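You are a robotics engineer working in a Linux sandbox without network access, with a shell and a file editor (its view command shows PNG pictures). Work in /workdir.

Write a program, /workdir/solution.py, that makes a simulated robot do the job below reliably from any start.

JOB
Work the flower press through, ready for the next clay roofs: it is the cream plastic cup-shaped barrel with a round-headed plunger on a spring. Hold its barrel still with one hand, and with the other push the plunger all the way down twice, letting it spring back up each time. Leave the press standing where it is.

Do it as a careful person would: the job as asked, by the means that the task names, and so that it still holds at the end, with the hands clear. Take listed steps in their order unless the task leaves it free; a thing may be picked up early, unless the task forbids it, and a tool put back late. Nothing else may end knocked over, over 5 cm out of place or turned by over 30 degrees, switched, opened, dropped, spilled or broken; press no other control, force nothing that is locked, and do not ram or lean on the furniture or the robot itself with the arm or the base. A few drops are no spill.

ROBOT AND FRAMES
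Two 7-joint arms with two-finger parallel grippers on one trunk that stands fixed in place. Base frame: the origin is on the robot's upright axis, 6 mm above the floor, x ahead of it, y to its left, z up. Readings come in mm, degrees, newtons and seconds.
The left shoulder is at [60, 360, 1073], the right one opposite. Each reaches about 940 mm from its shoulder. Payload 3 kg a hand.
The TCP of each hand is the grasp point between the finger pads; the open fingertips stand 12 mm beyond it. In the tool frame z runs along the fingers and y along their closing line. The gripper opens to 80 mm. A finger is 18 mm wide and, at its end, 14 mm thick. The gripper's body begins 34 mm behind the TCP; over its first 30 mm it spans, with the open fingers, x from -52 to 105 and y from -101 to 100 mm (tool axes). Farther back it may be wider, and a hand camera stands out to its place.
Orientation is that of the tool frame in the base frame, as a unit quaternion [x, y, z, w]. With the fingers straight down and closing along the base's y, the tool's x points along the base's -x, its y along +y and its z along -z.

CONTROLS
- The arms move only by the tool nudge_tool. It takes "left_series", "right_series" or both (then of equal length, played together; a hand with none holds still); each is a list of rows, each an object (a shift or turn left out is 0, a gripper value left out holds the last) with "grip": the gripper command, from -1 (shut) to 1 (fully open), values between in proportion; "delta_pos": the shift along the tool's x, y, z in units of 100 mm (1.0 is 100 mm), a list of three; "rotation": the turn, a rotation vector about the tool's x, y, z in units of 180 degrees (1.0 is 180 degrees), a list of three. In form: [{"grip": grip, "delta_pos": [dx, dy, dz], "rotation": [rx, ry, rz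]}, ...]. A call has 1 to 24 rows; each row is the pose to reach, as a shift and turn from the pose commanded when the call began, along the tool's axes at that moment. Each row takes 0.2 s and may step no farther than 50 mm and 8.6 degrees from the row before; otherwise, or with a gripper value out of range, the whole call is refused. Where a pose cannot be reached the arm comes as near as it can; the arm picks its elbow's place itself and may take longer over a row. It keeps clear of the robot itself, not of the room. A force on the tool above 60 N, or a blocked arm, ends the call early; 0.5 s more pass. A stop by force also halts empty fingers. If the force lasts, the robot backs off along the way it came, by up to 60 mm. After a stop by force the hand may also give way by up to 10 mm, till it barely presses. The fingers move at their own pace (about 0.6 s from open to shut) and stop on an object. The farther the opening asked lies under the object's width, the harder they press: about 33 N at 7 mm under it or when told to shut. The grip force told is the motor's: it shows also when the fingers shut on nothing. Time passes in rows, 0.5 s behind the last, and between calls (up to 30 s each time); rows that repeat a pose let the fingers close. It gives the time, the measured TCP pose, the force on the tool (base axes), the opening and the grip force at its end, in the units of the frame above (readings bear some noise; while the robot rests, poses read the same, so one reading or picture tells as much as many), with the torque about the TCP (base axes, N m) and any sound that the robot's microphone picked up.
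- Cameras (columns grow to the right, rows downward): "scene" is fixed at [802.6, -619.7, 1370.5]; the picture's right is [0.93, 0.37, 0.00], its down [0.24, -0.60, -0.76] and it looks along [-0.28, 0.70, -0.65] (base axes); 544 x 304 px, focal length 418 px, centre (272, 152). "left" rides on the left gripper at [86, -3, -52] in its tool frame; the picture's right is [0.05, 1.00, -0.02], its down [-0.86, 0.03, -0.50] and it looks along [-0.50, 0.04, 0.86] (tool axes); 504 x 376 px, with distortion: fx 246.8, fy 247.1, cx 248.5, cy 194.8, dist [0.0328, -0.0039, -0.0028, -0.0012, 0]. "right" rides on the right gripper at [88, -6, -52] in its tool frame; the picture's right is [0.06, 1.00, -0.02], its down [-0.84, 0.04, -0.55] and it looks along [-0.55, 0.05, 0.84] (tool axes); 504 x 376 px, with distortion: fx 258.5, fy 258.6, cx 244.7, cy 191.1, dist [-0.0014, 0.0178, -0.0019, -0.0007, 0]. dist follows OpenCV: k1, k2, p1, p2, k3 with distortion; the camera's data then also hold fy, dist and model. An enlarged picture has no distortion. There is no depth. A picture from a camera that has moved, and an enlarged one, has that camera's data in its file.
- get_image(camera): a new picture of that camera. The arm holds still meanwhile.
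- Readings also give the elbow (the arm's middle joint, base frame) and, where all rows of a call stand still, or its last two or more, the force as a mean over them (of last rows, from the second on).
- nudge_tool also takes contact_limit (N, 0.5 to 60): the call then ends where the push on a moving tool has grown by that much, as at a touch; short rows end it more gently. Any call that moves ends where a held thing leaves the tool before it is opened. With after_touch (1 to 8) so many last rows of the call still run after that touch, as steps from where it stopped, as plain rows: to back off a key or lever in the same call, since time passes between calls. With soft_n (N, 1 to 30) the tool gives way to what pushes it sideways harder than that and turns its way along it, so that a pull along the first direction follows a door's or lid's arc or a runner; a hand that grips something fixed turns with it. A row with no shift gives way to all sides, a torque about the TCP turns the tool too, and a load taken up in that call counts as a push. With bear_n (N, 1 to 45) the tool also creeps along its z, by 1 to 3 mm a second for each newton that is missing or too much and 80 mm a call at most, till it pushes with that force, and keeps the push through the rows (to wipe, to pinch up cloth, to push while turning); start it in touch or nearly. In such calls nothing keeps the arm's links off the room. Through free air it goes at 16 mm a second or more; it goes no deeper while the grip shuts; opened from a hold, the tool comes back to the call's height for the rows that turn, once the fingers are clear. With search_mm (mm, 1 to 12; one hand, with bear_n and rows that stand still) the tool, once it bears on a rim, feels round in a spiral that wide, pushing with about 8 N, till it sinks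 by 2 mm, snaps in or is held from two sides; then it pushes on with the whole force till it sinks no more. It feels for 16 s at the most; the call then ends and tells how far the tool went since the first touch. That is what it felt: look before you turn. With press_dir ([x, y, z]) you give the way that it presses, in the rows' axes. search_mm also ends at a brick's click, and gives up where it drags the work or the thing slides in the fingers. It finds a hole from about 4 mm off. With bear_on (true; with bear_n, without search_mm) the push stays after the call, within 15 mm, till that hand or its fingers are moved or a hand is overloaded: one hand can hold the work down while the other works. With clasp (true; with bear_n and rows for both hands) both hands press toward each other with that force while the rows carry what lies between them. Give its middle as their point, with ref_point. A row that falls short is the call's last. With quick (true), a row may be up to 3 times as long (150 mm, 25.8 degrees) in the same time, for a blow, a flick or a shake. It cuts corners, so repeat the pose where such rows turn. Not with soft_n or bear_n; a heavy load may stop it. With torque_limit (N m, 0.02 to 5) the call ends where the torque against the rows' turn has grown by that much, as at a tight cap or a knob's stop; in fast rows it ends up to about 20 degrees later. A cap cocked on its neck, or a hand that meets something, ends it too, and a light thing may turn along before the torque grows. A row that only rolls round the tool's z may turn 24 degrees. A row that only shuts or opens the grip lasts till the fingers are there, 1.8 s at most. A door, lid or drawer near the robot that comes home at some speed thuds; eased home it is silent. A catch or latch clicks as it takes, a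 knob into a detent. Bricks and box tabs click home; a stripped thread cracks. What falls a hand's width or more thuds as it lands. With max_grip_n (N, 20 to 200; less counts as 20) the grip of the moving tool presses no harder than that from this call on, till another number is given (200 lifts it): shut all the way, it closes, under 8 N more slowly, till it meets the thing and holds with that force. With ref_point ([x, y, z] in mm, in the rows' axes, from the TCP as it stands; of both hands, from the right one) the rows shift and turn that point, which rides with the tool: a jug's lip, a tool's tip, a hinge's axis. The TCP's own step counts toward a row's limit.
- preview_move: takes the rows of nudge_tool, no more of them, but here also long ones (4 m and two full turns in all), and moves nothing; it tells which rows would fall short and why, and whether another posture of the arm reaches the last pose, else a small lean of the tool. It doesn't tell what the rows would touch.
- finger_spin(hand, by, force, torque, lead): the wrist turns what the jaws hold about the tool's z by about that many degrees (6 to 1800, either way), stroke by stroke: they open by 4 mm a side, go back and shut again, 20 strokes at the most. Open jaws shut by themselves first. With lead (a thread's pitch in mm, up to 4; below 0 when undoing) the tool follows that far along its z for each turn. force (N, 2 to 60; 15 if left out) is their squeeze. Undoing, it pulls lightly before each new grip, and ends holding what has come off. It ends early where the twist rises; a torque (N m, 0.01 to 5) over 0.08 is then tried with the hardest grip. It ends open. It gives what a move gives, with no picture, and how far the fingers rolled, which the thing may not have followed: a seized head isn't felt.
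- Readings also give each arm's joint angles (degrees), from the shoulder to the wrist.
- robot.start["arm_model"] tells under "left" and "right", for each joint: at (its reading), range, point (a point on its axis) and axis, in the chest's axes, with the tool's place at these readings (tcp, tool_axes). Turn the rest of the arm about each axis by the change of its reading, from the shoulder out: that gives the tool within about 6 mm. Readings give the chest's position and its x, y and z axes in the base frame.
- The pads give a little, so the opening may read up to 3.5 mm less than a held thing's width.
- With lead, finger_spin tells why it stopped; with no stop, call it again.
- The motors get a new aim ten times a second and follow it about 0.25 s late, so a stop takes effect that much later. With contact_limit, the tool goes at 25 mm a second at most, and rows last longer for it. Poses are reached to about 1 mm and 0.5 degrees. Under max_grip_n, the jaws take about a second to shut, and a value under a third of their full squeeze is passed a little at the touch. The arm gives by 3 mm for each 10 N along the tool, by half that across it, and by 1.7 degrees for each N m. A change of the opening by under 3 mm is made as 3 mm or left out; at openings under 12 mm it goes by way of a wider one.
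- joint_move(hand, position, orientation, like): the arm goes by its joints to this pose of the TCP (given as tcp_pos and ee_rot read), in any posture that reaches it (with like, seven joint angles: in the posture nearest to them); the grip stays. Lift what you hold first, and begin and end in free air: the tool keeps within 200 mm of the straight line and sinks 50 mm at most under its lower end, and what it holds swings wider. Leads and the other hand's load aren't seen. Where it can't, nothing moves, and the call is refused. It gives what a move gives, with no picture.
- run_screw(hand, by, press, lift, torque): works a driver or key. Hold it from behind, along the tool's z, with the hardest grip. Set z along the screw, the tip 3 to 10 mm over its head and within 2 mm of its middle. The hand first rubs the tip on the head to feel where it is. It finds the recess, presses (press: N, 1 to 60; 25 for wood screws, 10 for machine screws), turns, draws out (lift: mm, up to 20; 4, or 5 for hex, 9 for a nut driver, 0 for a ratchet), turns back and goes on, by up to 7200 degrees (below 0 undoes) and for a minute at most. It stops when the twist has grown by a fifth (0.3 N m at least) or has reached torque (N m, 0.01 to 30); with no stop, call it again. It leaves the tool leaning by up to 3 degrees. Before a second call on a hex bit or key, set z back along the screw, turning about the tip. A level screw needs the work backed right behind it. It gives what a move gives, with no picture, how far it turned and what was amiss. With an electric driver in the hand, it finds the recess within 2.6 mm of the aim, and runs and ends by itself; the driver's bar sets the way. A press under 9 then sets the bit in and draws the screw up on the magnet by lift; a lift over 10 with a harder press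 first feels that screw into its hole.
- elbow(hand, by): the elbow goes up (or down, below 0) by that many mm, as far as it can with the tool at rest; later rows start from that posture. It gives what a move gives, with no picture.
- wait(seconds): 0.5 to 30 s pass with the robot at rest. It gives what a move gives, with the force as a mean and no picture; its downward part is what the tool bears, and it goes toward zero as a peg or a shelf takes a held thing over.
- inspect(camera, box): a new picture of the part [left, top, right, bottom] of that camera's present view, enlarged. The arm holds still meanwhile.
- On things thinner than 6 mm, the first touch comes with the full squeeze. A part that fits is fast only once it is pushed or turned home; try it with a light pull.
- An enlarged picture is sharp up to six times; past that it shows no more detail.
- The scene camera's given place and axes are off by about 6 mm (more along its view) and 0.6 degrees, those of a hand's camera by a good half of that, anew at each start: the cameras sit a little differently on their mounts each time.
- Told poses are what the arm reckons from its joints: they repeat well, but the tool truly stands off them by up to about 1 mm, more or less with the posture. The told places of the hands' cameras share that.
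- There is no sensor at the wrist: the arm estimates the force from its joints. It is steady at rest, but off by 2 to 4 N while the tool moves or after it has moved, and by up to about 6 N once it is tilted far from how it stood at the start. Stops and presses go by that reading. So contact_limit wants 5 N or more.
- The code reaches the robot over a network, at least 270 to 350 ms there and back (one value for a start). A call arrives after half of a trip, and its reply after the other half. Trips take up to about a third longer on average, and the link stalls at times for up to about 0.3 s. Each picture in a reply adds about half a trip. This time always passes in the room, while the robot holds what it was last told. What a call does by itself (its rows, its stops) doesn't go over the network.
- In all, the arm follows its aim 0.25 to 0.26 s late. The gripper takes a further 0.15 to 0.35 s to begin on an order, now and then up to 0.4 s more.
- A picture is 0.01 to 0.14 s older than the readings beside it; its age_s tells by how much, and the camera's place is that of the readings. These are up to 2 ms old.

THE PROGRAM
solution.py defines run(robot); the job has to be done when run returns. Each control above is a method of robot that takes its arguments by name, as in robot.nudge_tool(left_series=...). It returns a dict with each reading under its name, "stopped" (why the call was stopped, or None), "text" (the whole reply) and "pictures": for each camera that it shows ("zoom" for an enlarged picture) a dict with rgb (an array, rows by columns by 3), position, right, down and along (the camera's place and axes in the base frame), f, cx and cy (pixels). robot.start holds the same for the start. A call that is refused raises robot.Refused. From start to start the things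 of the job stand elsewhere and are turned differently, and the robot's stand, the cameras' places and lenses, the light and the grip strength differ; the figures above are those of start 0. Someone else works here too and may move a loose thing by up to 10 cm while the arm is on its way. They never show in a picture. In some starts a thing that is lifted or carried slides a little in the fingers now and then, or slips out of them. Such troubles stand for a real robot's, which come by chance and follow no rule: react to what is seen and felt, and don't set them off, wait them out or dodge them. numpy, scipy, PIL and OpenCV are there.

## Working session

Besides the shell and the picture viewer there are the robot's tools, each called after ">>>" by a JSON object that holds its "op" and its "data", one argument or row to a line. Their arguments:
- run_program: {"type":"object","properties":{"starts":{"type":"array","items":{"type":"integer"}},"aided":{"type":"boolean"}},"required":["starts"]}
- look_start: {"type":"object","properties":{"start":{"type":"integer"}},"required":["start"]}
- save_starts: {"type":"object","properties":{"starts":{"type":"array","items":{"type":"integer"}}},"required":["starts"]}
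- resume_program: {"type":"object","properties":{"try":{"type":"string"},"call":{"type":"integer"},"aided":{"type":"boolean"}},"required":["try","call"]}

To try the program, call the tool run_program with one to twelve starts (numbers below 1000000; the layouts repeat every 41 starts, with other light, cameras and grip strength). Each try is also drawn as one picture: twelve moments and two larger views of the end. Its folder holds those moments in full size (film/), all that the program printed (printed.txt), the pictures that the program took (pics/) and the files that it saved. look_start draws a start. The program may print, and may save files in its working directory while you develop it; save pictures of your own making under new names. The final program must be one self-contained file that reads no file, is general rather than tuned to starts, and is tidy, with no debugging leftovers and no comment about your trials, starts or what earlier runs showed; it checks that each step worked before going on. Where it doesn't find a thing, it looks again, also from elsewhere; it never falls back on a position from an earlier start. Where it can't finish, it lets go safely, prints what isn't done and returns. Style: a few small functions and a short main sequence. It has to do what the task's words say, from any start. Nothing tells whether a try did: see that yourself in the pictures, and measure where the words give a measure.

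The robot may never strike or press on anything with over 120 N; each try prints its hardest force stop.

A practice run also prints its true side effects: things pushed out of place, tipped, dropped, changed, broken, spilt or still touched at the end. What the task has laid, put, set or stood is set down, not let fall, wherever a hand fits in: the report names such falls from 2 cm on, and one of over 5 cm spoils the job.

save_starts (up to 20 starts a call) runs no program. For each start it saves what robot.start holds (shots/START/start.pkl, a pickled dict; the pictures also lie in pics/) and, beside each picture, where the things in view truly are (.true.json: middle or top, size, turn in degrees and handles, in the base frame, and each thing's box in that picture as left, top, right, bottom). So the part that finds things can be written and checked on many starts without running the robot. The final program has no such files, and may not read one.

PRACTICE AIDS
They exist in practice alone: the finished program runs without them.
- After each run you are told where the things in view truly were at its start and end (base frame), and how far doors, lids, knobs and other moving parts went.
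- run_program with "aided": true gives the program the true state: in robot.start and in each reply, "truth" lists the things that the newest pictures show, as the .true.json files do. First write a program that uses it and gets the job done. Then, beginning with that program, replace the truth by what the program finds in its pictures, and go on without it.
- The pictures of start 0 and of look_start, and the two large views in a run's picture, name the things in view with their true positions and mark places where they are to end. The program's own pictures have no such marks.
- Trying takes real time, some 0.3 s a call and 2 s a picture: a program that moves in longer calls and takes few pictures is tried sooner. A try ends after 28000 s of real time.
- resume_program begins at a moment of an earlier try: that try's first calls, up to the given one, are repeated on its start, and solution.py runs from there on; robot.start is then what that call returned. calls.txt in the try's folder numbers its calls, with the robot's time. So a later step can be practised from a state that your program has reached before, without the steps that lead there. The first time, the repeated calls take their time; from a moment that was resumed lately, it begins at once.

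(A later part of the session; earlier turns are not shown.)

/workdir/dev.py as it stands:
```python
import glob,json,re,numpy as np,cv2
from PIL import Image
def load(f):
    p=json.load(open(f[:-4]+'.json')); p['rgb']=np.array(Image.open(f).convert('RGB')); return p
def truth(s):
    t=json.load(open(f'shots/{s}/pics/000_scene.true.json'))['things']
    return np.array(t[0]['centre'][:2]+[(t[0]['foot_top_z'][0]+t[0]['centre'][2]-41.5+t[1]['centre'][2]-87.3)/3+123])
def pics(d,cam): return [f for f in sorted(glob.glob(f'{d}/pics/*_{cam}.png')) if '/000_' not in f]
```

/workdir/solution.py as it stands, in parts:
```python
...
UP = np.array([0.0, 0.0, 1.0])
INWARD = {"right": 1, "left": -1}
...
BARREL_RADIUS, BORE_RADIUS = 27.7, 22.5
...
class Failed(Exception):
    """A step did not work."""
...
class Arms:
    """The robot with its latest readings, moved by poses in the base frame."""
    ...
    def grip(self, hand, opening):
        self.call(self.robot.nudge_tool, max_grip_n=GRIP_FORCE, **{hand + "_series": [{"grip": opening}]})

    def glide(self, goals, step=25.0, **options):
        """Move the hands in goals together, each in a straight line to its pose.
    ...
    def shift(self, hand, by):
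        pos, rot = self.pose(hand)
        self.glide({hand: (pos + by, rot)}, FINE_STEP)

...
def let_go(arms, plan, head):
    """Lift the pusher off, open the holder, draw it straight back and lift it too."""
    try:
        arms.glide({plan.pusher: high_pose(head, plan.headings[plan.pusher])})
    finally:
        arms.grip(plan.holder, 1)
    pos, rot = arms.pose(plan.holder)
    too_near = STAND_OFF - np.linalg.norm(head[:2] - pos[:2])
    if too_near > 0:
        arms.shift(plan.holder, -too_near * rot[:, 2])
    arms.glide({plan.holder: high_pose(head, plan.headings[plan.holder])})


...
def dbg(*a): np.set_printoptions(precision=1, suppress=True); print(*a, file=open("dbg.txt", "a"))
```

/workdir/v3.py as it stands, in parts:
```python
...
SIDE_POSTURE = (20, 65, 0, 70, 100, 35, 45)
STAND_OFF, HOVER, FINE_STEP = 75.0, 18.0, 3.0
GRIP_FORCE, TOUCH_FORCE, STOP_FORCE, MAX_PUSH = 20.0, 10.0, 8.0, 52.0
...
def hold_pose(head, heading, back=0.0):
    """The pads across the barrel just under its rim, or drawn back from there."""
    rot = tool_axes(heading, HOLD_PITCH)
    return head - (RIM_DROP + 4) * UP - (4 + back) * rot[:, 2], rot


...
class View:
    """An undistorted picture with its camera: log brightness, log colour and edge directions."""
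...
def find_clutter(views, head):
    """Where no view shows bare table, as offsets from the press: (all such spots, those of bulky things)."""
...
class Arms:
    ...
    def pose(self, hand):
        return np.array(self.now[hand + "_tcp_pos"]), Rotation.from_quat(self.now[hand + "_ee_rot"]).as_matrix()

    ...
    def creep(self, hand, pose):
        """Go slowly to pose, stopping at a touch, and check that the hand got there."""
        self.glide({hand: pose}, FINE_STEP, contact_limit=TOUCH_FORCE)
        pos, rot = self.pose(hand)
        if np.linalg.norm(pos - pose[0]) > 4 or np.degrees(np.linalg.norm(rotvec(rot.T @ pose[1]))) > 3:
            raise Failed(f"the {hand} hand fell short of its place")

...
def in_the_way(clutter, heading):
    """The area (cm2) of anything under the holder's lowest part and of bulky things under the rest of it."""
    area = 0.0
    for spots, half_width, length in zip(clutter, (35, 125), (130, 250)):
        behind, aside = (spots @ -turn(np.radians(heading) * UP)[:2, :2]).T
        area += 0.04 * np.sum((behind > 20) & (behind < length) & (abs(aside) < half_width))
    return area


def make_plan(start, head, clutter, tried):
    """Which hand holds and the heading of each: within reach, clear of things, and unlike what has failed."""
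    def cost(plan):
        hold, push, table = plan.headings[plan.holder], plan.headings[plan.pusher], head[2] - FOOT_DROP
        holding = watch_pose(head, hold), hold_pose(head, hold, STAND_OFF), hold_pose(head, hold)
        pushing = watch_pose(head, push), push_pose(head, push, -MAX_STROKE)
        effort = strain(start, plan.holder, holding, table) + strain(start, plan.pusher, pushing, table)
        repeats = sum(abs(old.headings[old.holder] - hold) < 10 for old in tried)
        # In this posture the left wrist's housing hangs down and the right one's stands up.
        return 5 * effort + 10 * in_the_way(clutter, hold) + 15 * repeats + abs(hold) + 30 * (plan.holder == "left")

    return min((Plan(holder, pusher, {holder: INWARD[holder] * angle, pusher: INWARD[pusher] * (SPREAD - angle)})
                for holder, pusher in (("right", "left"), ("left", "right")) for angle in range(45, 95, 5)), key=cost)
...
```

```bash
cd /workdir && python - <<'EOF'
s=open('v3.py').read()
def rep(a,b):
    global s
    assert s.count(a)==1,(s.count(a),a)
    s=s.replace(a,b)
rep('''    """The area (cm2) of anything under the holder's lowest part and of bulky things under the rest of it."""
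    area = 0.0
    for spots, half_width, length in zip(clutter, (35, 125), (130, 250)):
''','''    """The area (cm2) of anything under the holder's lowest part, and of bulky things under its body and wrist."""
    (things, bulky), area = clutter, 0.0
    for spots, half_width, length in ((things, 35, 130), (bulky, 125, 170), (bulky, 80, 290)):
''')
rep('''hold_pose(head, hold, STAND_OFF), hold_pose(head, hold)
''','''hold_pose(head, hold, STAND_OFF), hold_pose(head, hold, -SLACK)
''')
rep('''STAND_OFF, HOVER, FINE_STEP = 75.0, 18.0, 3.0''','''STAND_OFF, HOVER, FINE_STEP, SLACK = 75.0, 18.0, 3.0, 6.0''')
rep('''np.linalg.norm(pos - pose[0]) > 4 or''','''np.linalg.norm(pos - pose[0]) > SLACK or''')
rep('''        # In this posture the left wrist's housing hangs down and the right one's stands up.
        return 5 * effort + 10 * in_the_way(clutter, hold) + 15 * repeats + abs(hold) + 30 * (plan.holder == "left")
''','''        # In this posture the left wrist's housing hangs down and the right one's stands up.
        awkward = abs(hold) + 30 * (plan.holder == "left")
        return 5 * effort + 10 * in_the_way(clutter, hold) + 15 * repeats ** 3 + awkward
''')
open('solution.py','w').write(s); open('v4.py','w').write(s)
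EOF
cat > e5.py <<'EOF'
import pickle
from dev import *
from v4 import *
import v4
v4.dbg=lambda *a:None
for d in sorted(glob.glob('runs/010_*')+glob.glob('runs/015_*')):
    s=int(d.split('start')[1])%41; head=truth(s)
    start=pickle.load(open(f'shots/{s}/start.pkl','rb'))
    c=find_clutter([View(load(pics(d,cam)[1])) for cam in ('left','right')],head)
    tried=[]
    for k in range(4 if s in (15,7,9,1) else 1): tried.append(make_plan(start,head,c,tried))
    print(d,[(p.holder,p.headings[p.holder]) for p in tried],[round(float(in_the_way(c,h))) for h in (45,55,65,75,85,-45,-55,-65,-75,-85)])
EOF
python e5.py
```

```text
runs/010_start1 [('left', -45), ('left', -55), ('left', -45), ('left', -65)] [0, 0, 5, 12, 31, 0, 0, 0, 2, 15]
runs/010_start11 [('right', 50)] [0, 0, 0, 0, 0, 0, 0, 0, 0, 0]
runs/010_start12 [('right', 50)] [0, 0, 0, 0, 0, 0, 0, 0, 8, 31]
runs/010_start13 [('right', 50)] [0, 1, 6, 25, 39, 0, 5, 3, 12, 32]
runs/010_start14 [('right', 50)] [0, 0, 0, 0, 0, 0, 0, 0, 0, 9]
runs/010_start15 [('left', -60), ('left', -60), ('right', 50), ('left', -50)] [0, 2, 5, 14, 33, 0, 0, 7, 43, 88]
runs/010_start16 [('right', 65)] [0, 0, 0, 0, 0, 0, 0, 0, 0, 0]
runs/010_start17 [('right', 50)] [0, 0, 0, 0, 0, 0, 0, 0, 0, 0]
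runs/010_start2 [('right', 60)] [0, 0, 0, 0, 0, 0, 0, 0, 0, 6]
runs/010_start3 [('right', 45)] [0, 0, 0, 0, 0, 0, 0, 0, 0, 6]
runs/010_start7 [('right', 65), ('right', 65), ('right', 75), ('right', 55)] [0, 0, 0, 2, 10, 0, 0, 0, 1, 7]
runs/010_start9 [('right', 55), ('right', 55), ('right', 65), ('right', 65)] [0, 0, 0, 0, 0, 20, 26, 36, 52, 79]
runs/015_start10 [('right', 45)] [0, 0, 0, 0, 0, 7, 14, 25, 41, 70]
runs/015_start13 [('right', 50)] [0, 1, 6, 18, 32, 0, 3, 2, 11, 31]
runs/015_start15 [('left', -60), ('left', -60), ('right', 50), ('left', -50)] [0, 2, 6, 14, 33, 0, 0, 7, 42, 88]
runs/015_start18 [('right', 55)] [0, 0, 0, 0, 13, 2, 1, 0, 0, 7]
runs/015_start19 [('right', 55)] [0, 0, 0, 0, 0, 1, 5, 11, 26, 42]
runs/015_start48 [('right', 65), ('right', 65), ('right', 55), ('right', 75)] [0, 0, 0, 2, 11, 0, 0, 0, 2, 9]
runs/015_start5 [('right', 55)] [0, 0, 0, 6, 20, 0, 4, 16, 41, 78]
runs/015_start56 [('left', -55), ('left', -55), ('right', 50), ('right', 50)] [0, 2, 6, 34, 74, 0, 0, 11, 50, 99]
runs/015_start6 [('right', 45)] [0, 0, 0, 0, 0, 0, 0, 4, 13, 43]
runs/015_start9 [('right', 55), ('right', 55), ('right', 65), ('right', 65)] [0, 0, 0, 0, 0, 20, 26, 36, 52, 78]
```

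```bash
cd /workdir && cat > mkharness.py <<'EOF'
import pickle,sys
sc={4:('slide',1,(70,60,0)),11:('slide',2,(40,10,0)),18:('slide',1,(-6,7,0)),19:('slide',1,(-75,65,0)),
    0:('blind',3,None),1:('blind',6,None),6:('blind',9,None),
    2:('find',0,(0,-100,0)),8:('find',0,(100,0,0)),12:('tri',0,(60,80,0)),16:('tri',0,(30,-95,0)),13:('tri',0,(-100,0,0))}
table={tuple(pickle.load(open(f'shots/{s}/start.pkl','rb'))['left_tcp_pos']):v for s,v in sc.items()}
open('solution.py','w').write(open(sys.argv[1]).read()+f'''

TABLE={table!r}
_run=run
def run(robot):
    global spot_press, find_press, triangulate
    kind,n,vec=TABLE[min(TABLE,key=lambda k:np.linalg.norm(np.subtract(k,robot.start["left_tcp_pos"])))]
    print("HARNESS",kind,n,vec); count=[0]
    if kind=="slide":
        creep=Arms.creep
        def fake(self,hand,pose):
            creep(self,hand,pose); count[0]+=1
            if count[0]==n:
                other=[h for h in INWARD if h!=hand][0]; op=self.pose(other)
                self.glide({{other:(op[0]+120*UP,op[1])}})
                pos,rot=pose; at=pos+(75 if n==1 else 42)*rot[:,2]
                creep(self,hand,(at,rot)); self.grip(hand,-1)
                self.shift(hand,np.array(vec,float)); self.grip(hand,1)
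                self.shift(hand,-85*rot[:,2]); self.glide({{hand:(at-75*rot[:,2],rot)}},5); self.glide({{hand:pose}},5); self.glide({{other:op}})
        Arms.creep=fake
    elif kind=="blind":
        sp=spot_press
        def spot_press(v):
            count[0]+=1
            r=sp(v); print("  real match",round(r[0],2))
            return (0,None) if count[0]<=n else r
    elif kind=="find":
        fp=find_press
        def find_press(a):
            count[0]+=1
            return fp(a)+(vec if count[0]==1 else 0)
    else:
        tr=triangulate
        def triangulate(s):
            count[0]+=1
            return tr(s)+(vec if count[0]==1 else 0)
    _run(robot)
''')
EOF
python mkharness.py v4.py
```

```text
(no output)
```

>>> {"op": "run_program", "data": {
  "starts": [4,11,18,19,0,1,6,2,8,12,16,13],
  "aided": true
}}

```text
start 4: the program ran to its end; ended at 182 s after 83 calls; force stops 0; side effects: flower press was pushed out of place; flower press was moved or tipped; picture: runs/016_start4/film.png
truly, at the start (base frame, mm): flower press middle [620.0, -69.0, 761.0], turned 38.0 degrees; flower press plunger middle [620.0, -69.0, 807.0], slid to -0.0 (shut 0.0, open 33.0); rolling pin middle [875.0, 203.0, 747.0], turned -50.0 degrees
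truly, at the end (base frame, mm): flower press middle [692.0, -9.0, 761.0], turned 38.0 degrees; flower press plunger middle [692.0, -9.0, 807.0], slid to -0.0 (shut 0.0, open 33.0); rolling pin middle [875.0, 203.0, 747.0], turned -50.0 degrees; slip brush middle [842.0, -216.0, 724.0], turned -83.0 degrees
truly, parts that move: flower press plunger slides from 0 (shut) to 33 (open) mm: -0 at the start, -0 to 26.9 on the way, -0 at the end
HARNESS slide 1 (70, 60, 0)
No hold yet: the plunger's head is not where it was.
Plunger pushed to its stop: 27 mm down at 43 N.
Plunger pushed to its stop: 27 mm down at 45 N.
Done: the plunger sprang back after both strokes and the press stands where it stood.

start 11: the program ran to its end; ended at 193 s after 94 calls; force stops 0; side effects: none; picture: runs/016_start11/film.png
truly, at the start (base frame, mm): flower press middle [736.0, 19.0, 756.0], turned -173.0 degrees; flower press plunger middle [736.0, 19.0, 802.0], slid to -0.0 (shut 0.0, open 33.0); slip brush middle [811.0, -245.0, 720.0], turned -94.0 degrees; water bowl middle [916.0, -283.0, 749.0], turned -119.0 degrees
truly, at the end (base frame, mm): flower press middle [778.0, 29.0, 756.0], turned -173.0 degrees; flower press plunger middle [778.0, 29.0, 802.0], slid to -0.0 (shut 0.0, open 33.0); rolling pin middle [916.0, 258.0, 744.0], turned -36.0 degrees; slip brush middle [811.0, -245.0, 720.0], turned -94.0 degrees; table sponge middle [915.0, -95.0, 731.0]; water bowl middle [916.0, -283.0, 749.0], turned -119.0 degrees; clay ball middle [1035.0, 68.0, 729.0]; toothbrush middle [1019.0, -197.0, 724.0], turned -83.0 degrees
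truly, parts that move: flower press plunger slides from 0 (shut) to 33 (open) mm: -0 at the start, -0 to 26.9 on the way, -0 at the end
HARNESS slide 2 (40, 10, 0)
No hold yet: the plunger's head is not where it was.
Plunger pushed to its stop: 27 mm down at 48 N.
Plunger pushed to its stop: 27 mm down at 45 N.
Done: the plunger sprang back after both strokes and the press stands where it stood.

start 18: the program ran to its end; ended at 162 s after 76 calls; force stops 0; side effects: none; picture: runs/016_start18/film.png
truly, at the start (base frame, mm): flower press middle [706.0, 23.0, 759.0], turned 12.0 degrees; flower press plunger middle [706.0, 23.0, 804.0], slid to -0.0 (shut 0.0, open 33.0); slip brush middle [791.0, -336.0, 722.0], turned -103.0 degrees; table sponge middle [899.0, -244.0, 733.0]; water bowl middle [936.0, -427.0, 748.0], turned -86.0 degrees
truly, at the end (base frame, mm): flower press middle [700.0, 30.0, 759.0], turned 11.0 degrees; flower press plunger middle [700.0, 30.0, 804.0], slid to -0.0 (shut 0.0, open 33.0); slip brush middle [791.0, -336.0, 722.0], turned -103.0 degrees; table sponge middle [899.0, -244.0, 733.0]
truly, parts that move: flower press plunger slides from 0 (shut) to 33 (open) mm: -0 at the start, -0 to 26.9 on the way, -0 at the end
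HARNESS slide 1 (-6, 7, 0)
No hold yet: the plunger's head is not where it was.
Plunger pushed to its stop: 27 mm down at 26 N.
Plunger pushed to its stop: 27 mm down at 25 N.
Done: the plunger sprang back after both strokes and the press stands where it stood.

start 19: the program ran to its end; ended at 178 s after 82 calls; force stops 0; side effects: flower press was pushed out of place; flower press was moved or tipped; picture: runs/016_start19/film.png
truly, at the start (base frame, mm): flower press middle [754.0, 46.0, 756.0], turned -22.0 degrees; flower press plunger middle [754.0, 46.0, 802.0], slid to -0.0 (shut 0.0, open 33.0); slip brush middle [885.0, -227.0, 719.0], turned -85.0 degrees
truly, at the end (base frame, mm): flower press middle [680.0, 111.0, 756.0], turned -22.0 degrees; flower press plunger middle [680.0, 111.0, 802.0], slid to -0.0 (shut 0.0, open 33.0); rolling pin middle [923.0, 310.0, 742.0], turned -134.0 degrees; table sponge middle [934.0, -88.0, 731.0]; slip brush middle [885.0, -227.0, 719.0], turned -85.0 degrees
truly, parts that move: flower press plunger slides from 0 (shut) to 33 (open) mm: -0 at the start, -0 to 26.9 on the way, -0 at the end
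HARNESS slide 1 (-75, 65, 0)
No hold yet: the plunger's head is not where it was.
Plunger pushed to its stop: 27 mm down at 24 N.
Plunger pushed to its stop: 27 mm down at 30 N.
Done: the plunger sprang back after both strokes and the press stands where it stood.

start 0: the program ran to its end; ended at 119 s after 61 calls; force stops 0; side effects: none; picture: runs/016_start0/film.png
truly, at the start (base frame, mm): flower press middle [758.0, -142.0, 745.0], turned -99.0 degrees; flower press plunger middle [758.0, -142.0, 791.0], slid to -0.0 (shut 0.0, open 33.0)
truly, at the end (base frame, mm): flower press middle [758.0, -142.0, 745.0], turned -99.0 degrees; flower press plunger middle [758.0, -142.0, 791.0], slid to -0.0 (shut 0.0, open 33.0); slip brush middle [876.0, -185.0, 708.0], turned -72.0 degrees; table sponge middle [987.0, -89.0, 720.0]; wooden modelling tool middle [916.0, -369.0, 709.0], turned -47.0 degrees; clay ball middle [1058.0, 83.0, 718.0]; clay ball middle [1048.0, 148.0, 718.0]; rolling pin middle [959.0, 289.0, 733.0], turned -93.0 degrees; water bowl middle [991.0, -228.0, 735.0], turned -86.0 degrees; toothbrush middle [1078.0, -75.0, 713.0], turned -95.0 degrees
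truly, parts that move: flower press plunger slides from 0 (shut) to 33 (open) mm: -0 at the start, -0 to 26.9 on the way, -0 at the end
HARNESS blind 3 None
  real match 0.57
  real match 0.61
  real match 0.22
  real match 0.61
  real match 0.61
  real match 0.62
  real match 0.63
  real match 0.63
  real match 0.66
  real match 0.67
  real match 0.65
  real match 0.58
Plunger pushed to its stop: 27 mm down at 43 N.
Plunger pushed to its stop: 28 mm down at 44 N.
  real match 0.62
  real match 0.54
Done: the plunger sprang back after both strokes and the press stands where it stood.

start 1: the program ran to its end; ended at 113 s after 58 calls; force stops 0; side effects: none; picture: runs/016_start1/film.png
truly, at the start (base frame, mm): flower press middle [609.0, 277.0, 742.0], turned 99.0 degrees; flower press plunger middle [609.0, 277.0, 788.0], slid to -0.0 (shut 0.0, open 33.0)
truly, at the end (base frame, mm): flower press middle [609.0, 276.0, 742.0], turned 99.0 degrees; flower press plunger middle [609.0, 276.0, 788.0], slid to -0.0 (shut 0.0, open 33.0); rolling pin middle [781.0, 393.0, 728.0], turned -112.0 degrees
truly, parts that move: flower press plunger slides from 0 (shut) to 33 (open) mm: -0 at the start, -0 to 26.9 on the way, -0 at the end
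HARNESS blind 6 None
  real match 0.85
  real match 0.63
  real match 0.53
  real match 0.75
  real match 0.62
  real match 0.22
  real match 0.74
  real match 0.64
  real match 0.61
  real match 0.72
  real match 0.58
  real match 0.7
  real match 0.58
  real match 0.72
  real match 0.64
Plunger pushed to its stop: 27 mm down at 23 N.
Plunger pushed to its stop: 27 mm down at 24 N.
  real match 0.65
  real match 0.61
Done: the plunger sprang back after both strokes and the press stands where it stood.

start 6: the program ran to its end; ended at 128 s after 63 calls; force stops 0; side effects: none; picture: runs/016_start6/film.png
truly, at the start (base frame, mm): flower press middle [664.0, -235.0, 746.0], turned 101.0 degrees; flower press plunger middle [664.0, -235.0, 792.0], slid to -0.0 (shut 0.0, open 33.0); slip brush middle [757.0, -257.0, 710.0], turned -88.0 degrees; wooden modelling tool middle [805.0, -486.0, 710.0], turned -67.0 degrees; water bowl middle [878.0, -349.0, 740.0], turned -120.0 degrees
truly, at the end (base frame, mm): flower press middle [664.0, -235.0, 746.0], turned 101.0 degrees; flower press plunger middle [664.0, -235.0, 792.0], slid to -0.0 (shut 0.0, open 33.0); table sponge middle [820.0, -154.0, 721.0]; slip brush middle [757.0, -257.0, 710.0], turned -88.0 degrees; wooden modelling tool middle [805.0, -486.0, 710.0], turned -67.0 degrees; rolling pin middle [833.0, 180.0, 735.0], turned -144.0 degrees; water bowl middle [878.0, -349.0, 740.0], turned -120.0 degrees; toothbrush middle [971.0, -202.0, 714.0], turned -76.0 degrees; clay ball middle [993.0, -62.0, 719.0]; clay ball middle [991.0, 4.0, 719.0]
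truly, parts that move: flower press plunger slides from 0 (shut) to 33 (open) mm: -0 at the start, -0 to 26.9 on the way, -0 at the end; banding wheel plate turns from 0 (shut) to 360 (open) degrees: -0 at the start, -0 to -0 on the way, -0 at the end
HARNESS blind 9 None
  real match 0.51
  real match 0.66
  real match 0.51
  real match 0.52
  real match 0.62
  real match 0.54
  real match 0.48
  real match 0.2
  real match 0.2
  real match 0.48
  real match 0.63
  real match 0.62
  real match 0.68
  real match 0.61
  real match 0.56
  real match 0.66
  real match 0.64
  real match 0.63
Plunger pushed to its stop: 27 mm down at 21 N.
Plunger pushed to its stop: 27 mm down at 22 N.
  real match 0.69
  real match 0.59
Done: the plunger sprang back after both strokes and the press stands where it stood.

start 2: the program ran to its end; ended at 107 s after 54 calls; force stops 0; side effects: none; picture: runs/016_start2/film.png
truly, at the start (base frame, mm): flower press middle [736.0, 179.0, 760.0], turned -172.0 degrees; flower press plunger middle [736.0, 179.0, 806.0], slid to -0.0 (shut 0.0, open 33.0); slip brush middle [861.0, -195.0, 723.0], turned -63.0 degrees
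truly, at the end (base frame, mm): flower press middle [735.0, 179.0, 760.0], turned -172.0 degrees; flower press plunger middle [735.0, 179.0, 806.0], slid to -0.0 (shut 0.0, open 33.0); rolling pin middle [918.0, 440.0, 744.0], turned -34.0 degrees; slip brush middle [861.0, -195.0, 723.0], turned -63.0 degrees; table sponge middle [986.0, -30.0, 735.0]
truly, parts that move: flower press plunger slides from 0 (shut) to 33 (open) mm: -0 at the start, -0 to 26.9 on the way, -0 at the end
HARNESS find 0 (0, -100, 0)
Plunger pushed to its stop: 27 mm down at 46 N.
Plunger pushed to its stop: 27 mm down at 46 N.
Done: the plunger sprang back after both strokes and the press stands where it stood.

start 8: the program ran to its end; ended at 108 s after 54 calls; force stops 0; side effects: none; picture: runs/016_start8/film.png
truly, at the start (base frame, mm): flower press middle [685.0, -114.0, 761.0], turned -136.0 degrees; flower press plunger middle [685.0, -114.0, 807.0], slid to -0.0 (shut 0.0, open 33.0); rolling pin middle [894.0, 265.0, 747.0], turned -31.0 degrees
truly, at the end (base frame, mm): flower press middle [685.0, -114.0, 761.0], turned -136.0 degrees; flower press plunger middle [685.0, -114.0, 807.0], slid to -0.0 (shut 0.0, open 33.0); slip brush middle [835.0, -335.0, 725.0], turned -136.0 degrees; rolling pin middle [894.0, 265.0, 747.0], turned -31.0 degrees
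truly, parts that move: flower press plunger slides from 0 (shut) to 33 (open) mm: -0 at the start, -0 to 26.9 on the way, -0 at the end
HARNESS find 0 (100, 0, 0)
Plunger pushed to its stop: 26 mm down at 44 N.
Plunger pushed to its stop: 26 mm down at 43 N.
Done: the plunger sprang back after both strokes and the press stands where it stood.

start 12: the program ran to its end; ended at 133 s after 64 calls; force stops 0; side effects: none; picture: runs/016_start12/film.png
truly, at the start (base frame, mm): flower press middle [635.0, -35.0, 751.0], turned 164.0 degrees; flower press plunger middle [635.0, -35.0, 797.0], slid to -0.0 (shut 0.0, open 33.0); slip brush middle [776.0, -332.0, 714.0], turned -75.0 degrees
truly, at the end (base frame, mm): flower press middle [637.0, -35.0, 751.0], turned 164.0 degrees; flower press plunger middle [637.0, -35.0, 797.0], slid to -0.0 (shut 0.0, open 33.0); slip brush middle [776.0, -332.0, 714.0], turned -75.0 degrees; table sponge middle [866.0, -176.0, 726.0]
truly, parts that move: flower press plunger slides from 0 (shut) to 33 (open) mm: -0 at the start, -0 to 26.9 on the way, -0 at the end
HARNESS tri 0 (60, 80, 0)
No hold yet: the right camera does not see the press standing.
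Plunger pushed to its stop: 27 mm down at 45 N.
Plunger pushed to its stop: 27 mm down at 41 N.
Done: the plunger sprang back after both strokes and the press stands where it stood.

start 16: the program ran to its end; ended at 122 s after 60 calls; force stops 0; side effects: none; picture: runs/016_start16/film.png
truly, at the start (base frame, mm): flower press middle [637.0, 166.0, 758.0], turned 118.0 degrees; flower press plunger middle [637.0, 166.0, 804.0], slid to -0.0 (shut 0.0, open 33.0); slip brush middle [837.0, -210.0, 722.0], turned -88.0 degrees; table sponge middle [924.0, -93.0, 733.0]; rolling pin middle [838.0, 388.0, 745.0], turned -75.0 degrees
truly, at the end (base frame, mm): flower press middle [636.0, 166.0, 758.0], turned 118.0 degrees; flower press plunger middle [636.0, 166.0, 804.0], slid to -0.0 (shut 0.0, open 33.0); rolling pin middle [838.0, 388.0, 745.0], turned -75.0 degrees
truly, parts that move: flower press plunger slides from 0 (shut) to 33 (open) mm: -0 at the start, -0 to 26.9 on the way, -0 at the end
HARNESS tri 0 (30, -95, 0)
No hold yet: the left camera does not see the press standing.
Plunger pushed to its stop: 27 mm down at 25 N.
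Plunger pushed to its stop: 27 mm down at 31 N.
Done: the plunger sprang back after both strokes and the press stands where it stood.

start 13: the program ran to its end; ended at 130 s after 68 calls; force stops 0; side effects: none; picture: runs/016_start13/film.png
truly, at the start (base frame, mm): flower press middle [839.0, 5.0, 742.0], turned 12.0 degrees; flower press plunger middle [839.0, 5.0, 787.0], slid to -0.0 (shut 0.0, open 33.0); slip brush middle [835.0, -191.0, 705.0], turned -94.0 degrees
truly, at the end (base frame, mm): flower press middle [840.0, 4.0, 742.0], turned 12.0 degrees; flower press plunger middle [840.0, 4.0, 787.0], slid to -0.0 (shut 0.0, open 33.0); slip brush middle [835.0, -191.0, 705.0], turned -94.0 degrees; rolling pin middle [989.0, 330.0, 728.0], turned -136.0 degrees; table sponge middle [973.0, -96.0, 716.0]; clay ball middle [1083.0, 82.0, 714.0]; water bowl middle [1003.0, -271.0, 734.0], turned -76.0 degrees; clay ball middle [1087.0, 17.0, 714.0]; toothbrush middle [1074.0, -159.0, 708.0], turned -74.0 degrees; clay ball middle [1153.0, 66.0, 714.0]
truly, parts that move: flower press plunger slides from 0 (shut) to 33 (open) mm: -0 at the start, -0 to 26.9 on the way, -0 at the end
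HARNESS tri 0 (-100, 0, 0)
No hold yet: the press is no longer where it was seen.
Plunger pushed to its stop: 27 mm down at 30 N.
Plunger pushed to its stop: 27 mm down at 31 N.
Done: the plunger sprang back after both strokes and the press stands where it stood.
```

```bash
cd /workdir && python - <<'EOF'
s=open('v4.py').read()
s='\n'.join(l for l in s.split('\n') if 'dbg(' not in l).rstrip()+'\n'
def rep(a,b):
    global s
    assert s.count(a)==1,(s.count(a),a)
    s=s.replace(a,b)
rep('''        arms.grip(plan.holder, 1)
''','''        arms.grip(plan.holder, 1)
    if arms.now[plan.holder + "_gripper_width"] < 2 * BARREL_RADIUS + 10:
        raise Failed("the holding hand did not open")
''')
open('solution.py','w').write(s); open('final.py','w').write(s)
EOF
grep -n -i -E 'dbg|open\(|truth' solution.py; python -m pyflakes solution.py 2>&1 | head; awk 'length>120' solution.py; wc -l solution.py; sed -n 175,430p solution.py
```

```text
python3.13: No module named pyflakes
465 solution.py
    near = np.arange(-300.0, 301.0, 2)
    offsets = np.stack(np.meshgrid(near, near, indexing="ij"), -1)
    radius = np.linalg.norm(offsets, axis=2)
    bare = radius < 55
    for view in views:
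        top = view.from_above(view.colour, head[0] + near, head[1] + near, head[2] - FOOT_DROP)
        top = cv2.GaussianBlur(top - np.nanmedian(top[radius < 150], axis=0), (0, 0), 1)
        light = top.mean(2)
        plain = (np.ptp(top, axis=2) < 0.12) & (abs(light) < 0.5) & (np.hypot(*np.gradient(light)) < 0.035)
        bare |= ndimage.binary_opening(plain, disc(11))
    parts = ndimage.label(bare)[0]
    around = cv2.findNonZero(np.uint8(parts == parts[radius == 0]))
    table = cv2.fillConvexPoly(np.zeros(bare.shape, np.uint8), cv2.convexHull(around), 1)
    things = ndimage.binary_erosion(table, disc(15)) & ~bare
    return offsets[things], offsets[ndimage.binary_opening(things, disc(15))]


# ---------------------------------------------------------------- the arms

class Arms:
    """The robot with its latest readings, moved by poses in the base frame."""

    def __init__(self, robot):
        self.robot, self.now = robot, robot.start

    def pose(self, hand):
        return np.array(self.now[hand + "_tcp_pos"]), Rotation.from_quat(self.now[hand + "_ee_rot"]).as_matrix()

    def view(self, camera):
        return View(self.robot.get_image(camera=camera)["pictures"][camera])

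    def call(self, control, **options):
        try:
            self.now = control(**options)
        except self.robot.Refused as refusal:
            raise Failed(f"a move was refused: {refusal}") from refusal
        if self.now["stopped"]:
            raise Failed(f"a move was stopped: {self.now['stopped']}")

    def grip(self, hand, opening):
        self.call(self.robot.nudge_tool, max_grip_n=GRIP_FORCE, **{hand + "_series": [{"grip": opening}]})

    def glide(self, goals, step=25.0, **options):
        """Move the hands in goals together, each in a straight line to its pose.

        The rows ease in and out: on a long row, a stretched arm swings its elbow and the hand sways.
        """
        moves = {}
        for hand, (pos, rot) in goals.items():
            here, axes = self.pose(hand)
            moves[hand] = axes.T @ (pos - here), np.degrees(rotvec(axes.T @ rot))
        steps = max(max(np.linalg.norm(shift) / step, np.linalg.norm(spin) / 5) for shift, spin in moves.values())
        parts = np.sin(np.linspace(0, np.pi / 2, min(int(steps) + 2, 25))[1:]) ** 2
        for hand, (shift, spin) in moves.items():
            options[hand + "_series"] = [{"delta_pos": (shift * part / 100).tolist(),
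                                          "rotation": (spin * part / 180).tolist()} for part in parts]
        self.call(self.robot.nudge_tool, **options)

    def shift(self, hand, by):
        pos, rot = self.pose(hand)
        self.glide({hand: (pos + by, rot)}, FINE_STEP)

    def creep(self, hand, pose):
        """Go slowly to pose, stopping at a touch, and check that the hand got there."""
        self.glide({hand: pose}, FINE_STEP, contact_limit=TOUCH_FORCE)
        pos, rot = self.pose(hand)
        if np.linalg.norm(pos - pose[0]) > SLACK or np.degrees(np.linalg.norm(rotvec(rot.T @ pose[1]))) > 3:
            raise Failed(f"the {hand} hand fell short of its place")

    def gather(self, point):
        """Bring both hands by their joints to look down on point, the one that makes room first."""
        goals = {hand: high_pose(point, 60 * side) for hand, side in INWARD.items()}
        for hand in sorted(goals, key=lambda h: INWARD[h] * (goals[h][0] - self.pose(h)[0])[1]):
            pos, rot = goals[hand]
            self.call(self.robot.joint_move, hand=hand, position=pos.tolist(),
                      orientation=Rotation.from_matrix(rot).as_quat().tolist(), like=list(SIDE_POSTURE))


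# ---------------------------------------------------------------- planning

def arm_chain(start, hand, joints):
    """The tool's pose and each joint's point and axis at these joint angles."""
    model = start["arm_model"][hand]
    rot, origin = np.array(start["chest axes"]).T, np.array(start["chest position"])
    points, axes = [], []
    for angle, point, axis in zip(np.radians(joints - model["at"]), model["point"], np.array(model["axis"])):
        points.append(origin + rot @ point)
        axes.append(rot @ axis)
        rot = rot @ turn(angle * axis)
        origin = points[-1] - rot @ point
    return origin + rot @ model["tcp"], rot @ np.array(model["tool_axes"]).T, np.array(points), np.array(axes)


def strain(start, hand, poses, table):
    """By how much the arm falls short of these poses, nears its joints' ends or hangs its wrist too low."""
    low, high = np.array(start["arm_model"][hand]["range"]).T
    joints, worst = np.array(SIDE_POSTURE, float), 0.0
    for goal, goal_rot in poses:
        for _ in range(40):
            pos, rot, points, axes = arm_chain(start, hand, joints)
            error = np.r_[goal - pos, 300 * rotvec(goal_rot @ rot.T)]
            if np.linalg.norm(error) < 0.3:
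                break
            jacobian = np.c_[np.cross(axes, pos - points), 300 * axes].T
            step = jacobian.T @ np.linalg.solve(jacobian @ jacobian.T + 2000 * np.eye(6), error)
            joints += np.clip(np.degrees(step), -15, 15)
        wrist = points[5, 2] + min(85 * axes[5, 2], 0)
        worst = max(worst, 3 * np.linalg.norm(error) - 1, *(low + 20 - joints), *(joints - high + 20),
                    (table + 125 - wrist) / 3)
    return worst


def in_the_way(clutter, heading):
    """The area (cm2) of anything under the holder's lowest part, and of bulky things under its body and wrist."""
    (things, bulky), area = clutter, 0.0
    for spots, half_width, length in ((things, 35, 130), (bulky, 125, 170), (bulky, 80, 290)):
        behind, aside = (spots @ -turn(np.radians(heading) * UP)[:2, :2]).T
        area += 0.04 * np.sum((behind > 20) & (behind < length) & (abs(aside) < half_width))
    return area


def make_plan(start, head, clutter, tried):
    """Which hand holds and the heading of each: within reach, clear of things, and unlike what has failed."""
    def cost(plan):
        hold, push, table = plan.headings[plan.holder], plan.headings[plan.pusher], head[2] - FOOT_DROP
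        holding = watch_pose(head, hold), hold_pose(head, hold, STAND_OFF), hold_pose(head, hold, -SLACK)
        pushing = watch_pose(head, push), push_pose(head, push, -MAX_STROKE)
        effort = strain(start, plan.holder, holding, table) + strain(start, plan.pusher, pushing, table)
        repeats = sum(abs(old.headings[old.holder] - hold) < 10 for old in tried)
        # In this posture the left wrist's housing hangs down and the right one's stands up.
        awkward = abs(hold) + 30 * (plan.holder == "left")
        return 5 * effort + 10 * in_the_way(clutter, hold) + 15 * repeats ** 3 + awkward

    return min((Plan(holder, pusher, {holder: INWARD[holder] * angle, pusher: INWARD[pusher] * (SPREAD - angle)})
                for holder, pusher in (("right", "left"), ("left", "right")) for angle in range(45, 95, 5)), key=cost)


# ---------------------------------------------------------------- the steps

def find_press(arms):
    """Roughly where the head is: as seen from where the hands are, else from other places."""
    for lookout in (None, *LOOKOUTS):
        if lookout:
            arms.gather(np.array(lookout))
        match, head = max((spot_press(arms.view(camera)) for camera in ("scene", *INWARD)), key=lambda fit: fit[0])
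        if match >= MIN_MATCH:
            return head
    raise Failed("the press was not found")


def sight(arms):
    """The press as each hand's camera sees it now."""
    sightings = []
    for hand in INWARD:
        view = arms.view(hand)
        match, head = spot_press(view)
        if match < MIN_MATCH:
            raise Failed(f"the {hand} camera does not see the press standing")
        sightings.append(Sighting(hand, view, head))
    return sightings


def measure_press(arms, plan, head):
    """The head, from close by; looking twice, a quarter roll apart, cancels the cameras' mounting errors."""
    sightings = []
    for roll in (-90, 0):
        arms.glide({hand: watch_pose(head, heading, INWARD[hand] * roll) for hand, heading in plan.headings.items()})
        sightings += sight(arms)
    measured = triangulate(sightings)
    if np.linalg.norm(measured - head) > 25:
        raise Failed("the press is no longer where it was seen")
    return measured


def hole_seen(arms, hand, head):
    """Where this hand's camera sees the head's hole, on the level of the head at rest."""
    near = np.arange(-25.0, 26.0)
    for _ in range(2):
        for hole in dark_holes(arms.view(hand), head[0] + near, head[1] + near, head[2]):
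            return hole
    raise Failed("the plunger's head is not where it was")


def expect_hole(arms, hand, hole, tolerance):
    if np.linalg.norm(hole_seen(arms, hand, hole) - hole) > tolerance:
        raise Failed("the plunger's head is not where it was")


def expect_grip(arms, hand):
    if abs(arms.now[hand + "_gripper_width"] - 2 * BARREL_RADIUS) > 8 or arms.now[hand + "_finger_force"] < 8:
        raise Failed("the barrel is not in the grip")


def grip_barrel(arms, plan, head):
    """Close the holder on the barrel while the other hand watches that the press stays put; return the head."""
    hole = hole_seen(arms, plan.pusher, head)
    for back in (STAND_OFF, 42, 0):
        arms.creep(plan.holder, hold_pose(head, plan.headings[plan.holder], back))
        expect_hole(arms, plan.pusher, hole, 2.0)
    arms.grip(plan.holder, -1)
    expect_grip(arms, plan.holder)
    return head + hole_seen(arms, plan.pusher, hole) - hole


def let_go(arms, plan, head):
    """Lift the pusher off, open the holder, draw it straight back and lift it too."""
    try:
        arms.glide({plan.pusher: high_pose(head, plan.headings[plan.pusher])})
    finally:
        arms.grip(plan.holder, 1)
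    if arms.now[plan.holder + "_gripper_width"] < 2 * BARREL_RADIUS + 10:
        raise Failed("the holding hand did not open")
    pos, rot = arms.pose(plan.holder)
    too_near = STAND_OFF - np.linalg.norm(head[:2] - pos[:2])
    if too_near > 0:
        arms.shift(plan.holder, -too_near * rot[:, 2])
    arms.glide({plan.holder: high_pose(head, plan.headings[plan.holder])})


def take_hold(arms):
    """Find the press and grip its barrel, starting over if it moves or something is in the way."""
    tried = []
    for _ in range(4):
        plan = None
        try:
            arms.gather(find_press(arms))
            sightings = sight(arms)
            head = triangulate(sightings)
            plan = make_plan(arms.robot.start, head, find_clutter([s.view for s in sightings], head), tried)
            head = measure_press(arms, plan, head)
            return plan, grip_barrel(arms, plan, head)
        except Failed as failure:
            print(f"No hold yet: {failure}.")
            if plan:
                tried.append(plan)
                let_go(arms, plan, head)
    raise Failed("the barrel could not be gripped")


def push_down(arms, plan, head):
    """Push the plunger to its hard stop, where the force rises and the hand sinks no more; then let it up."""
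    hand, heading = plan.pusher, plan.headings[plan.pusher]
    arms.creep(hand, push_pose(head, heading, HOVER))
    rest = push_pose(head, heading)[0][2]
    sent, step, trace = 0.0, HOVER + MIN_STROKE, []
    for _ in range(25):
        arms.shift(hand, -step * UP)
        expect_grip(arms, plan.holder)
        depth, force = rest - arms.pose(hand)[0][2], arms.now[hand + "_force"][2]
        trace.append((depth, force))
        rise = max(force - f for d, f in trace if depth - d < 1.0)
        sent, step = sent + step, 4.0 if force < MAX_PUSH - 10 else 2.0
        if rise > STOP_FORCE or force > MAX_PUSH or depth > MAX_STROKE:
            break
    arms.shift(hand, sent * UP)
    if rise < STOP_FORCE / 2 or not MIN_STROKE < depth < MAX_STROKE:
```

>>> {"op": "run_program", "data": {
  "starts": [15,56,97,89]
}}

```text
start 15: the program ran to its end; ended at 110 s after 55 calls; force stops 0; side effects: none; picture: runs/017_start15/film.png
truly, at the start (base frame, mm): flower press middle [814.0, 117.0, 748.0], turned -99.0 degrees; flower press plunger middle [814.0, 117.0, 794.0], slid to -0.0 (shut 0.0, open 33.0); slip brush middle [812.0, -135.0, 711.0], turned -102.0 degrees
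truly, at the end (base frame, mm): flower press middle [814.0, 117.0, 748.0], turned -99.0 degrees; flower press plunger middle [814.0, 117.0, 794.0], slid to -0.0 (shut 0.0, open 33.0); slip brush middle [812.0, -135.0, 711.0], turned -102.0 degrees; rolling pin middle [873.0, 337.0, 734.0], turned -38.0 degrees; table sponge middle [942.0, -14.0, 723.0]; water bowl middle [964.0, -202.0, 742.0], turned -54.0 degrees; toothbrush middle [1021.0, -32.0, 714.0], turned -71.0 degrees; clay ball middle [1038.0, 80.0, 721.0]; clay ball middle [1030.0, 145.0, 720.0]; sunflower die middle [1092.0, -32.0, 710.0], turned -37.0 degrees; blossom die middle [1103.0, -110.0, 710.0], turned 52.0 degrees
truly, parts that move: flower press plunger slides from 0 (shut) to 33 (open) mm: -0 at the start, -0 to 26.9 on the way, -0 at the end
Plunger pushed to its stop: 28 mm down at 48 N.
Plunger pushed to its stop: 28 mm down at 42 N.
Done: the plunger sprang back after both strokes and the press stands where it stood.

start 56: the program ran to its end; ended at 104 s after 48 calls; force stops 0; side effects: none; picture: runs/017_start56/film.png
truly, at the start (base frame, mm): flower press middle [814.0, 117.0, 748.0], turned -99.0 degrees; flower press plunger middle [814.0, 117.0, 794.0], slid to -0.0 (shut 0.0, open 33.0); slip brush middle [812.0, -135.0, 711.0], turned -102.0 degrees; water bowl middle [964.0, -202.0, 742.0], turned -54.0 degrees
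truly, at the end (base frame, mm): flower press middle [814.0, 118.0, 748.0], turned -99.0 degrees; flower press plunger middle [814.0, 118.0, 794.0], slid to -0.0 (shut 0.0, open 33.0); slip brush middle [812.0, -135.0, 711.0], turned -102.0 degrees; rolling pin middle [873.0, 337.0, 734.0], turned -38.0 degrees; table sponge middle [942.0, -15.0, 723.0]; water bowl middle [964.0, -202.0, 742.0], turned -54.0 degrees; toothbrush middle [1021.0, -33.0, 714.0], turned -71.0 degrees; clay ball middle [1038.0, 80.0, 721.0]; clay ball middle [1030.0, 145.0, 720.0]; sunflower die middle [1092.0, -32.0, 710.0], turned -37.0 degrees; blossom die middle [1103.0, -110.0, 710.0], turned 52.0 degrees
truly, parts that move: flower press plunger slides from 0 (shut) to 33 (open) mm: -0 at the start, -0 to 26.9 on the way, -0 at the end
Plunger pushed to its stop: 27 mm down at 20 N.
Plunger pushed to its stop: 27 mm down at 21 N.
Done: the plunger sprang back after both strokes and the press stands where it stood.

start 97: the program ran to its end; ended at 106 s after 52 calls; force stops 0; side effects: none; picture: runs/017_start97/film.png
truly, at the start (base frame, mm): flower press middle [814.0, 117.0, 748.0], turned -99.0 degrees; flower press plunger middle [814.0, 117.0, 794.0], slid to -0.0 (shut 0.0, open 33.0); slip brush middle [812.0, -135.0, 711.0], turned -102.0 degrees
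truly, at the end (base frame, mm): flower press middle [813.0, 117.0, 748.0], turned -99.0 degrees; flower press plunger middle [813.0, 117.0, 794.0], slid to -0.0 (shut 0.0, open 33.0); rolling pin middle [873.0, 337.0, 734.0], turned -38.0 degrees; slip brush middle [812.0, -135.0, 711.0], turned -102.0 degrees; table sponge middle [942.0, -15.0, 723.0]; water bowl middle [964.0, -202.0, 742.0], turned -54.0 degrees; toothbrush middle [1021.0, -33.0, 714.0], turned -71.0 degrees; clay ball middle [1038.0, 80.0, 721.0]; clay ball middle [1030.0, 145.0, 720.0]; sunflower die middle [1092.0, -32.0, 710.0], turned -37.0 degrees
truly, parts that move: flower press plunger slides from 0 (shut) to 33 (open) mm: -0 at the start, -0 to 26.9 on the way, -0 at the end
Plunger pushed to its stop: 28 mm down at 30 N.
Plunger pushed to its stop: 28 mm down at 32 N.
Done: the plunger sprang back after both strokes and the press stands where it stood.

start 89: the program ran to its end; ended at 100 s after 48 calls; force stops 0; side effects: none; picture: runs/017_start89/film.png
truly, at the start (base frame, mm): flower press middle [773.0, -192.0, 749.0], turned 150.0 degrees; flower press plunger middle [773.0, -192.0, 795.0], slid to -0.0 (shut 0.0, open 33.0)
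truly, at the end (base frame, mm): flower press middle [773.0, -192.0, 749.0], turned 150.0 degrees; flower press plunger middle [773.0, -192.0, 795.0], slid to -0.0 (shut 0.0, open 33.0); slip brush middle [854.0, -260.0, 713.0], turned -72.0 degrees; table sponge middle [923.0, -171.0, 724.0]; water bowl middle [973.0, -309.0, 740.0], turned -68.0 degrees; wooden modelling tool middle [958.0, -480.0, 713.0], turned -30.0 degrees; toothbrush middle [1034.0, -173.0, 716.0], turned -71.0 degrees
truly, parts that move: flower press plunger slides from 0 (shut) to 33 (open) mm: -0 at the start, -0 to 26.9 on the way, -0 at the end
Plunger pushed to its stop: 27 mm down at 18 N.
Plunger pushed to its stop: 27 mm down at 18 N.
Done: the plunger sprang back after both strokes and the press stands where it stood.
```

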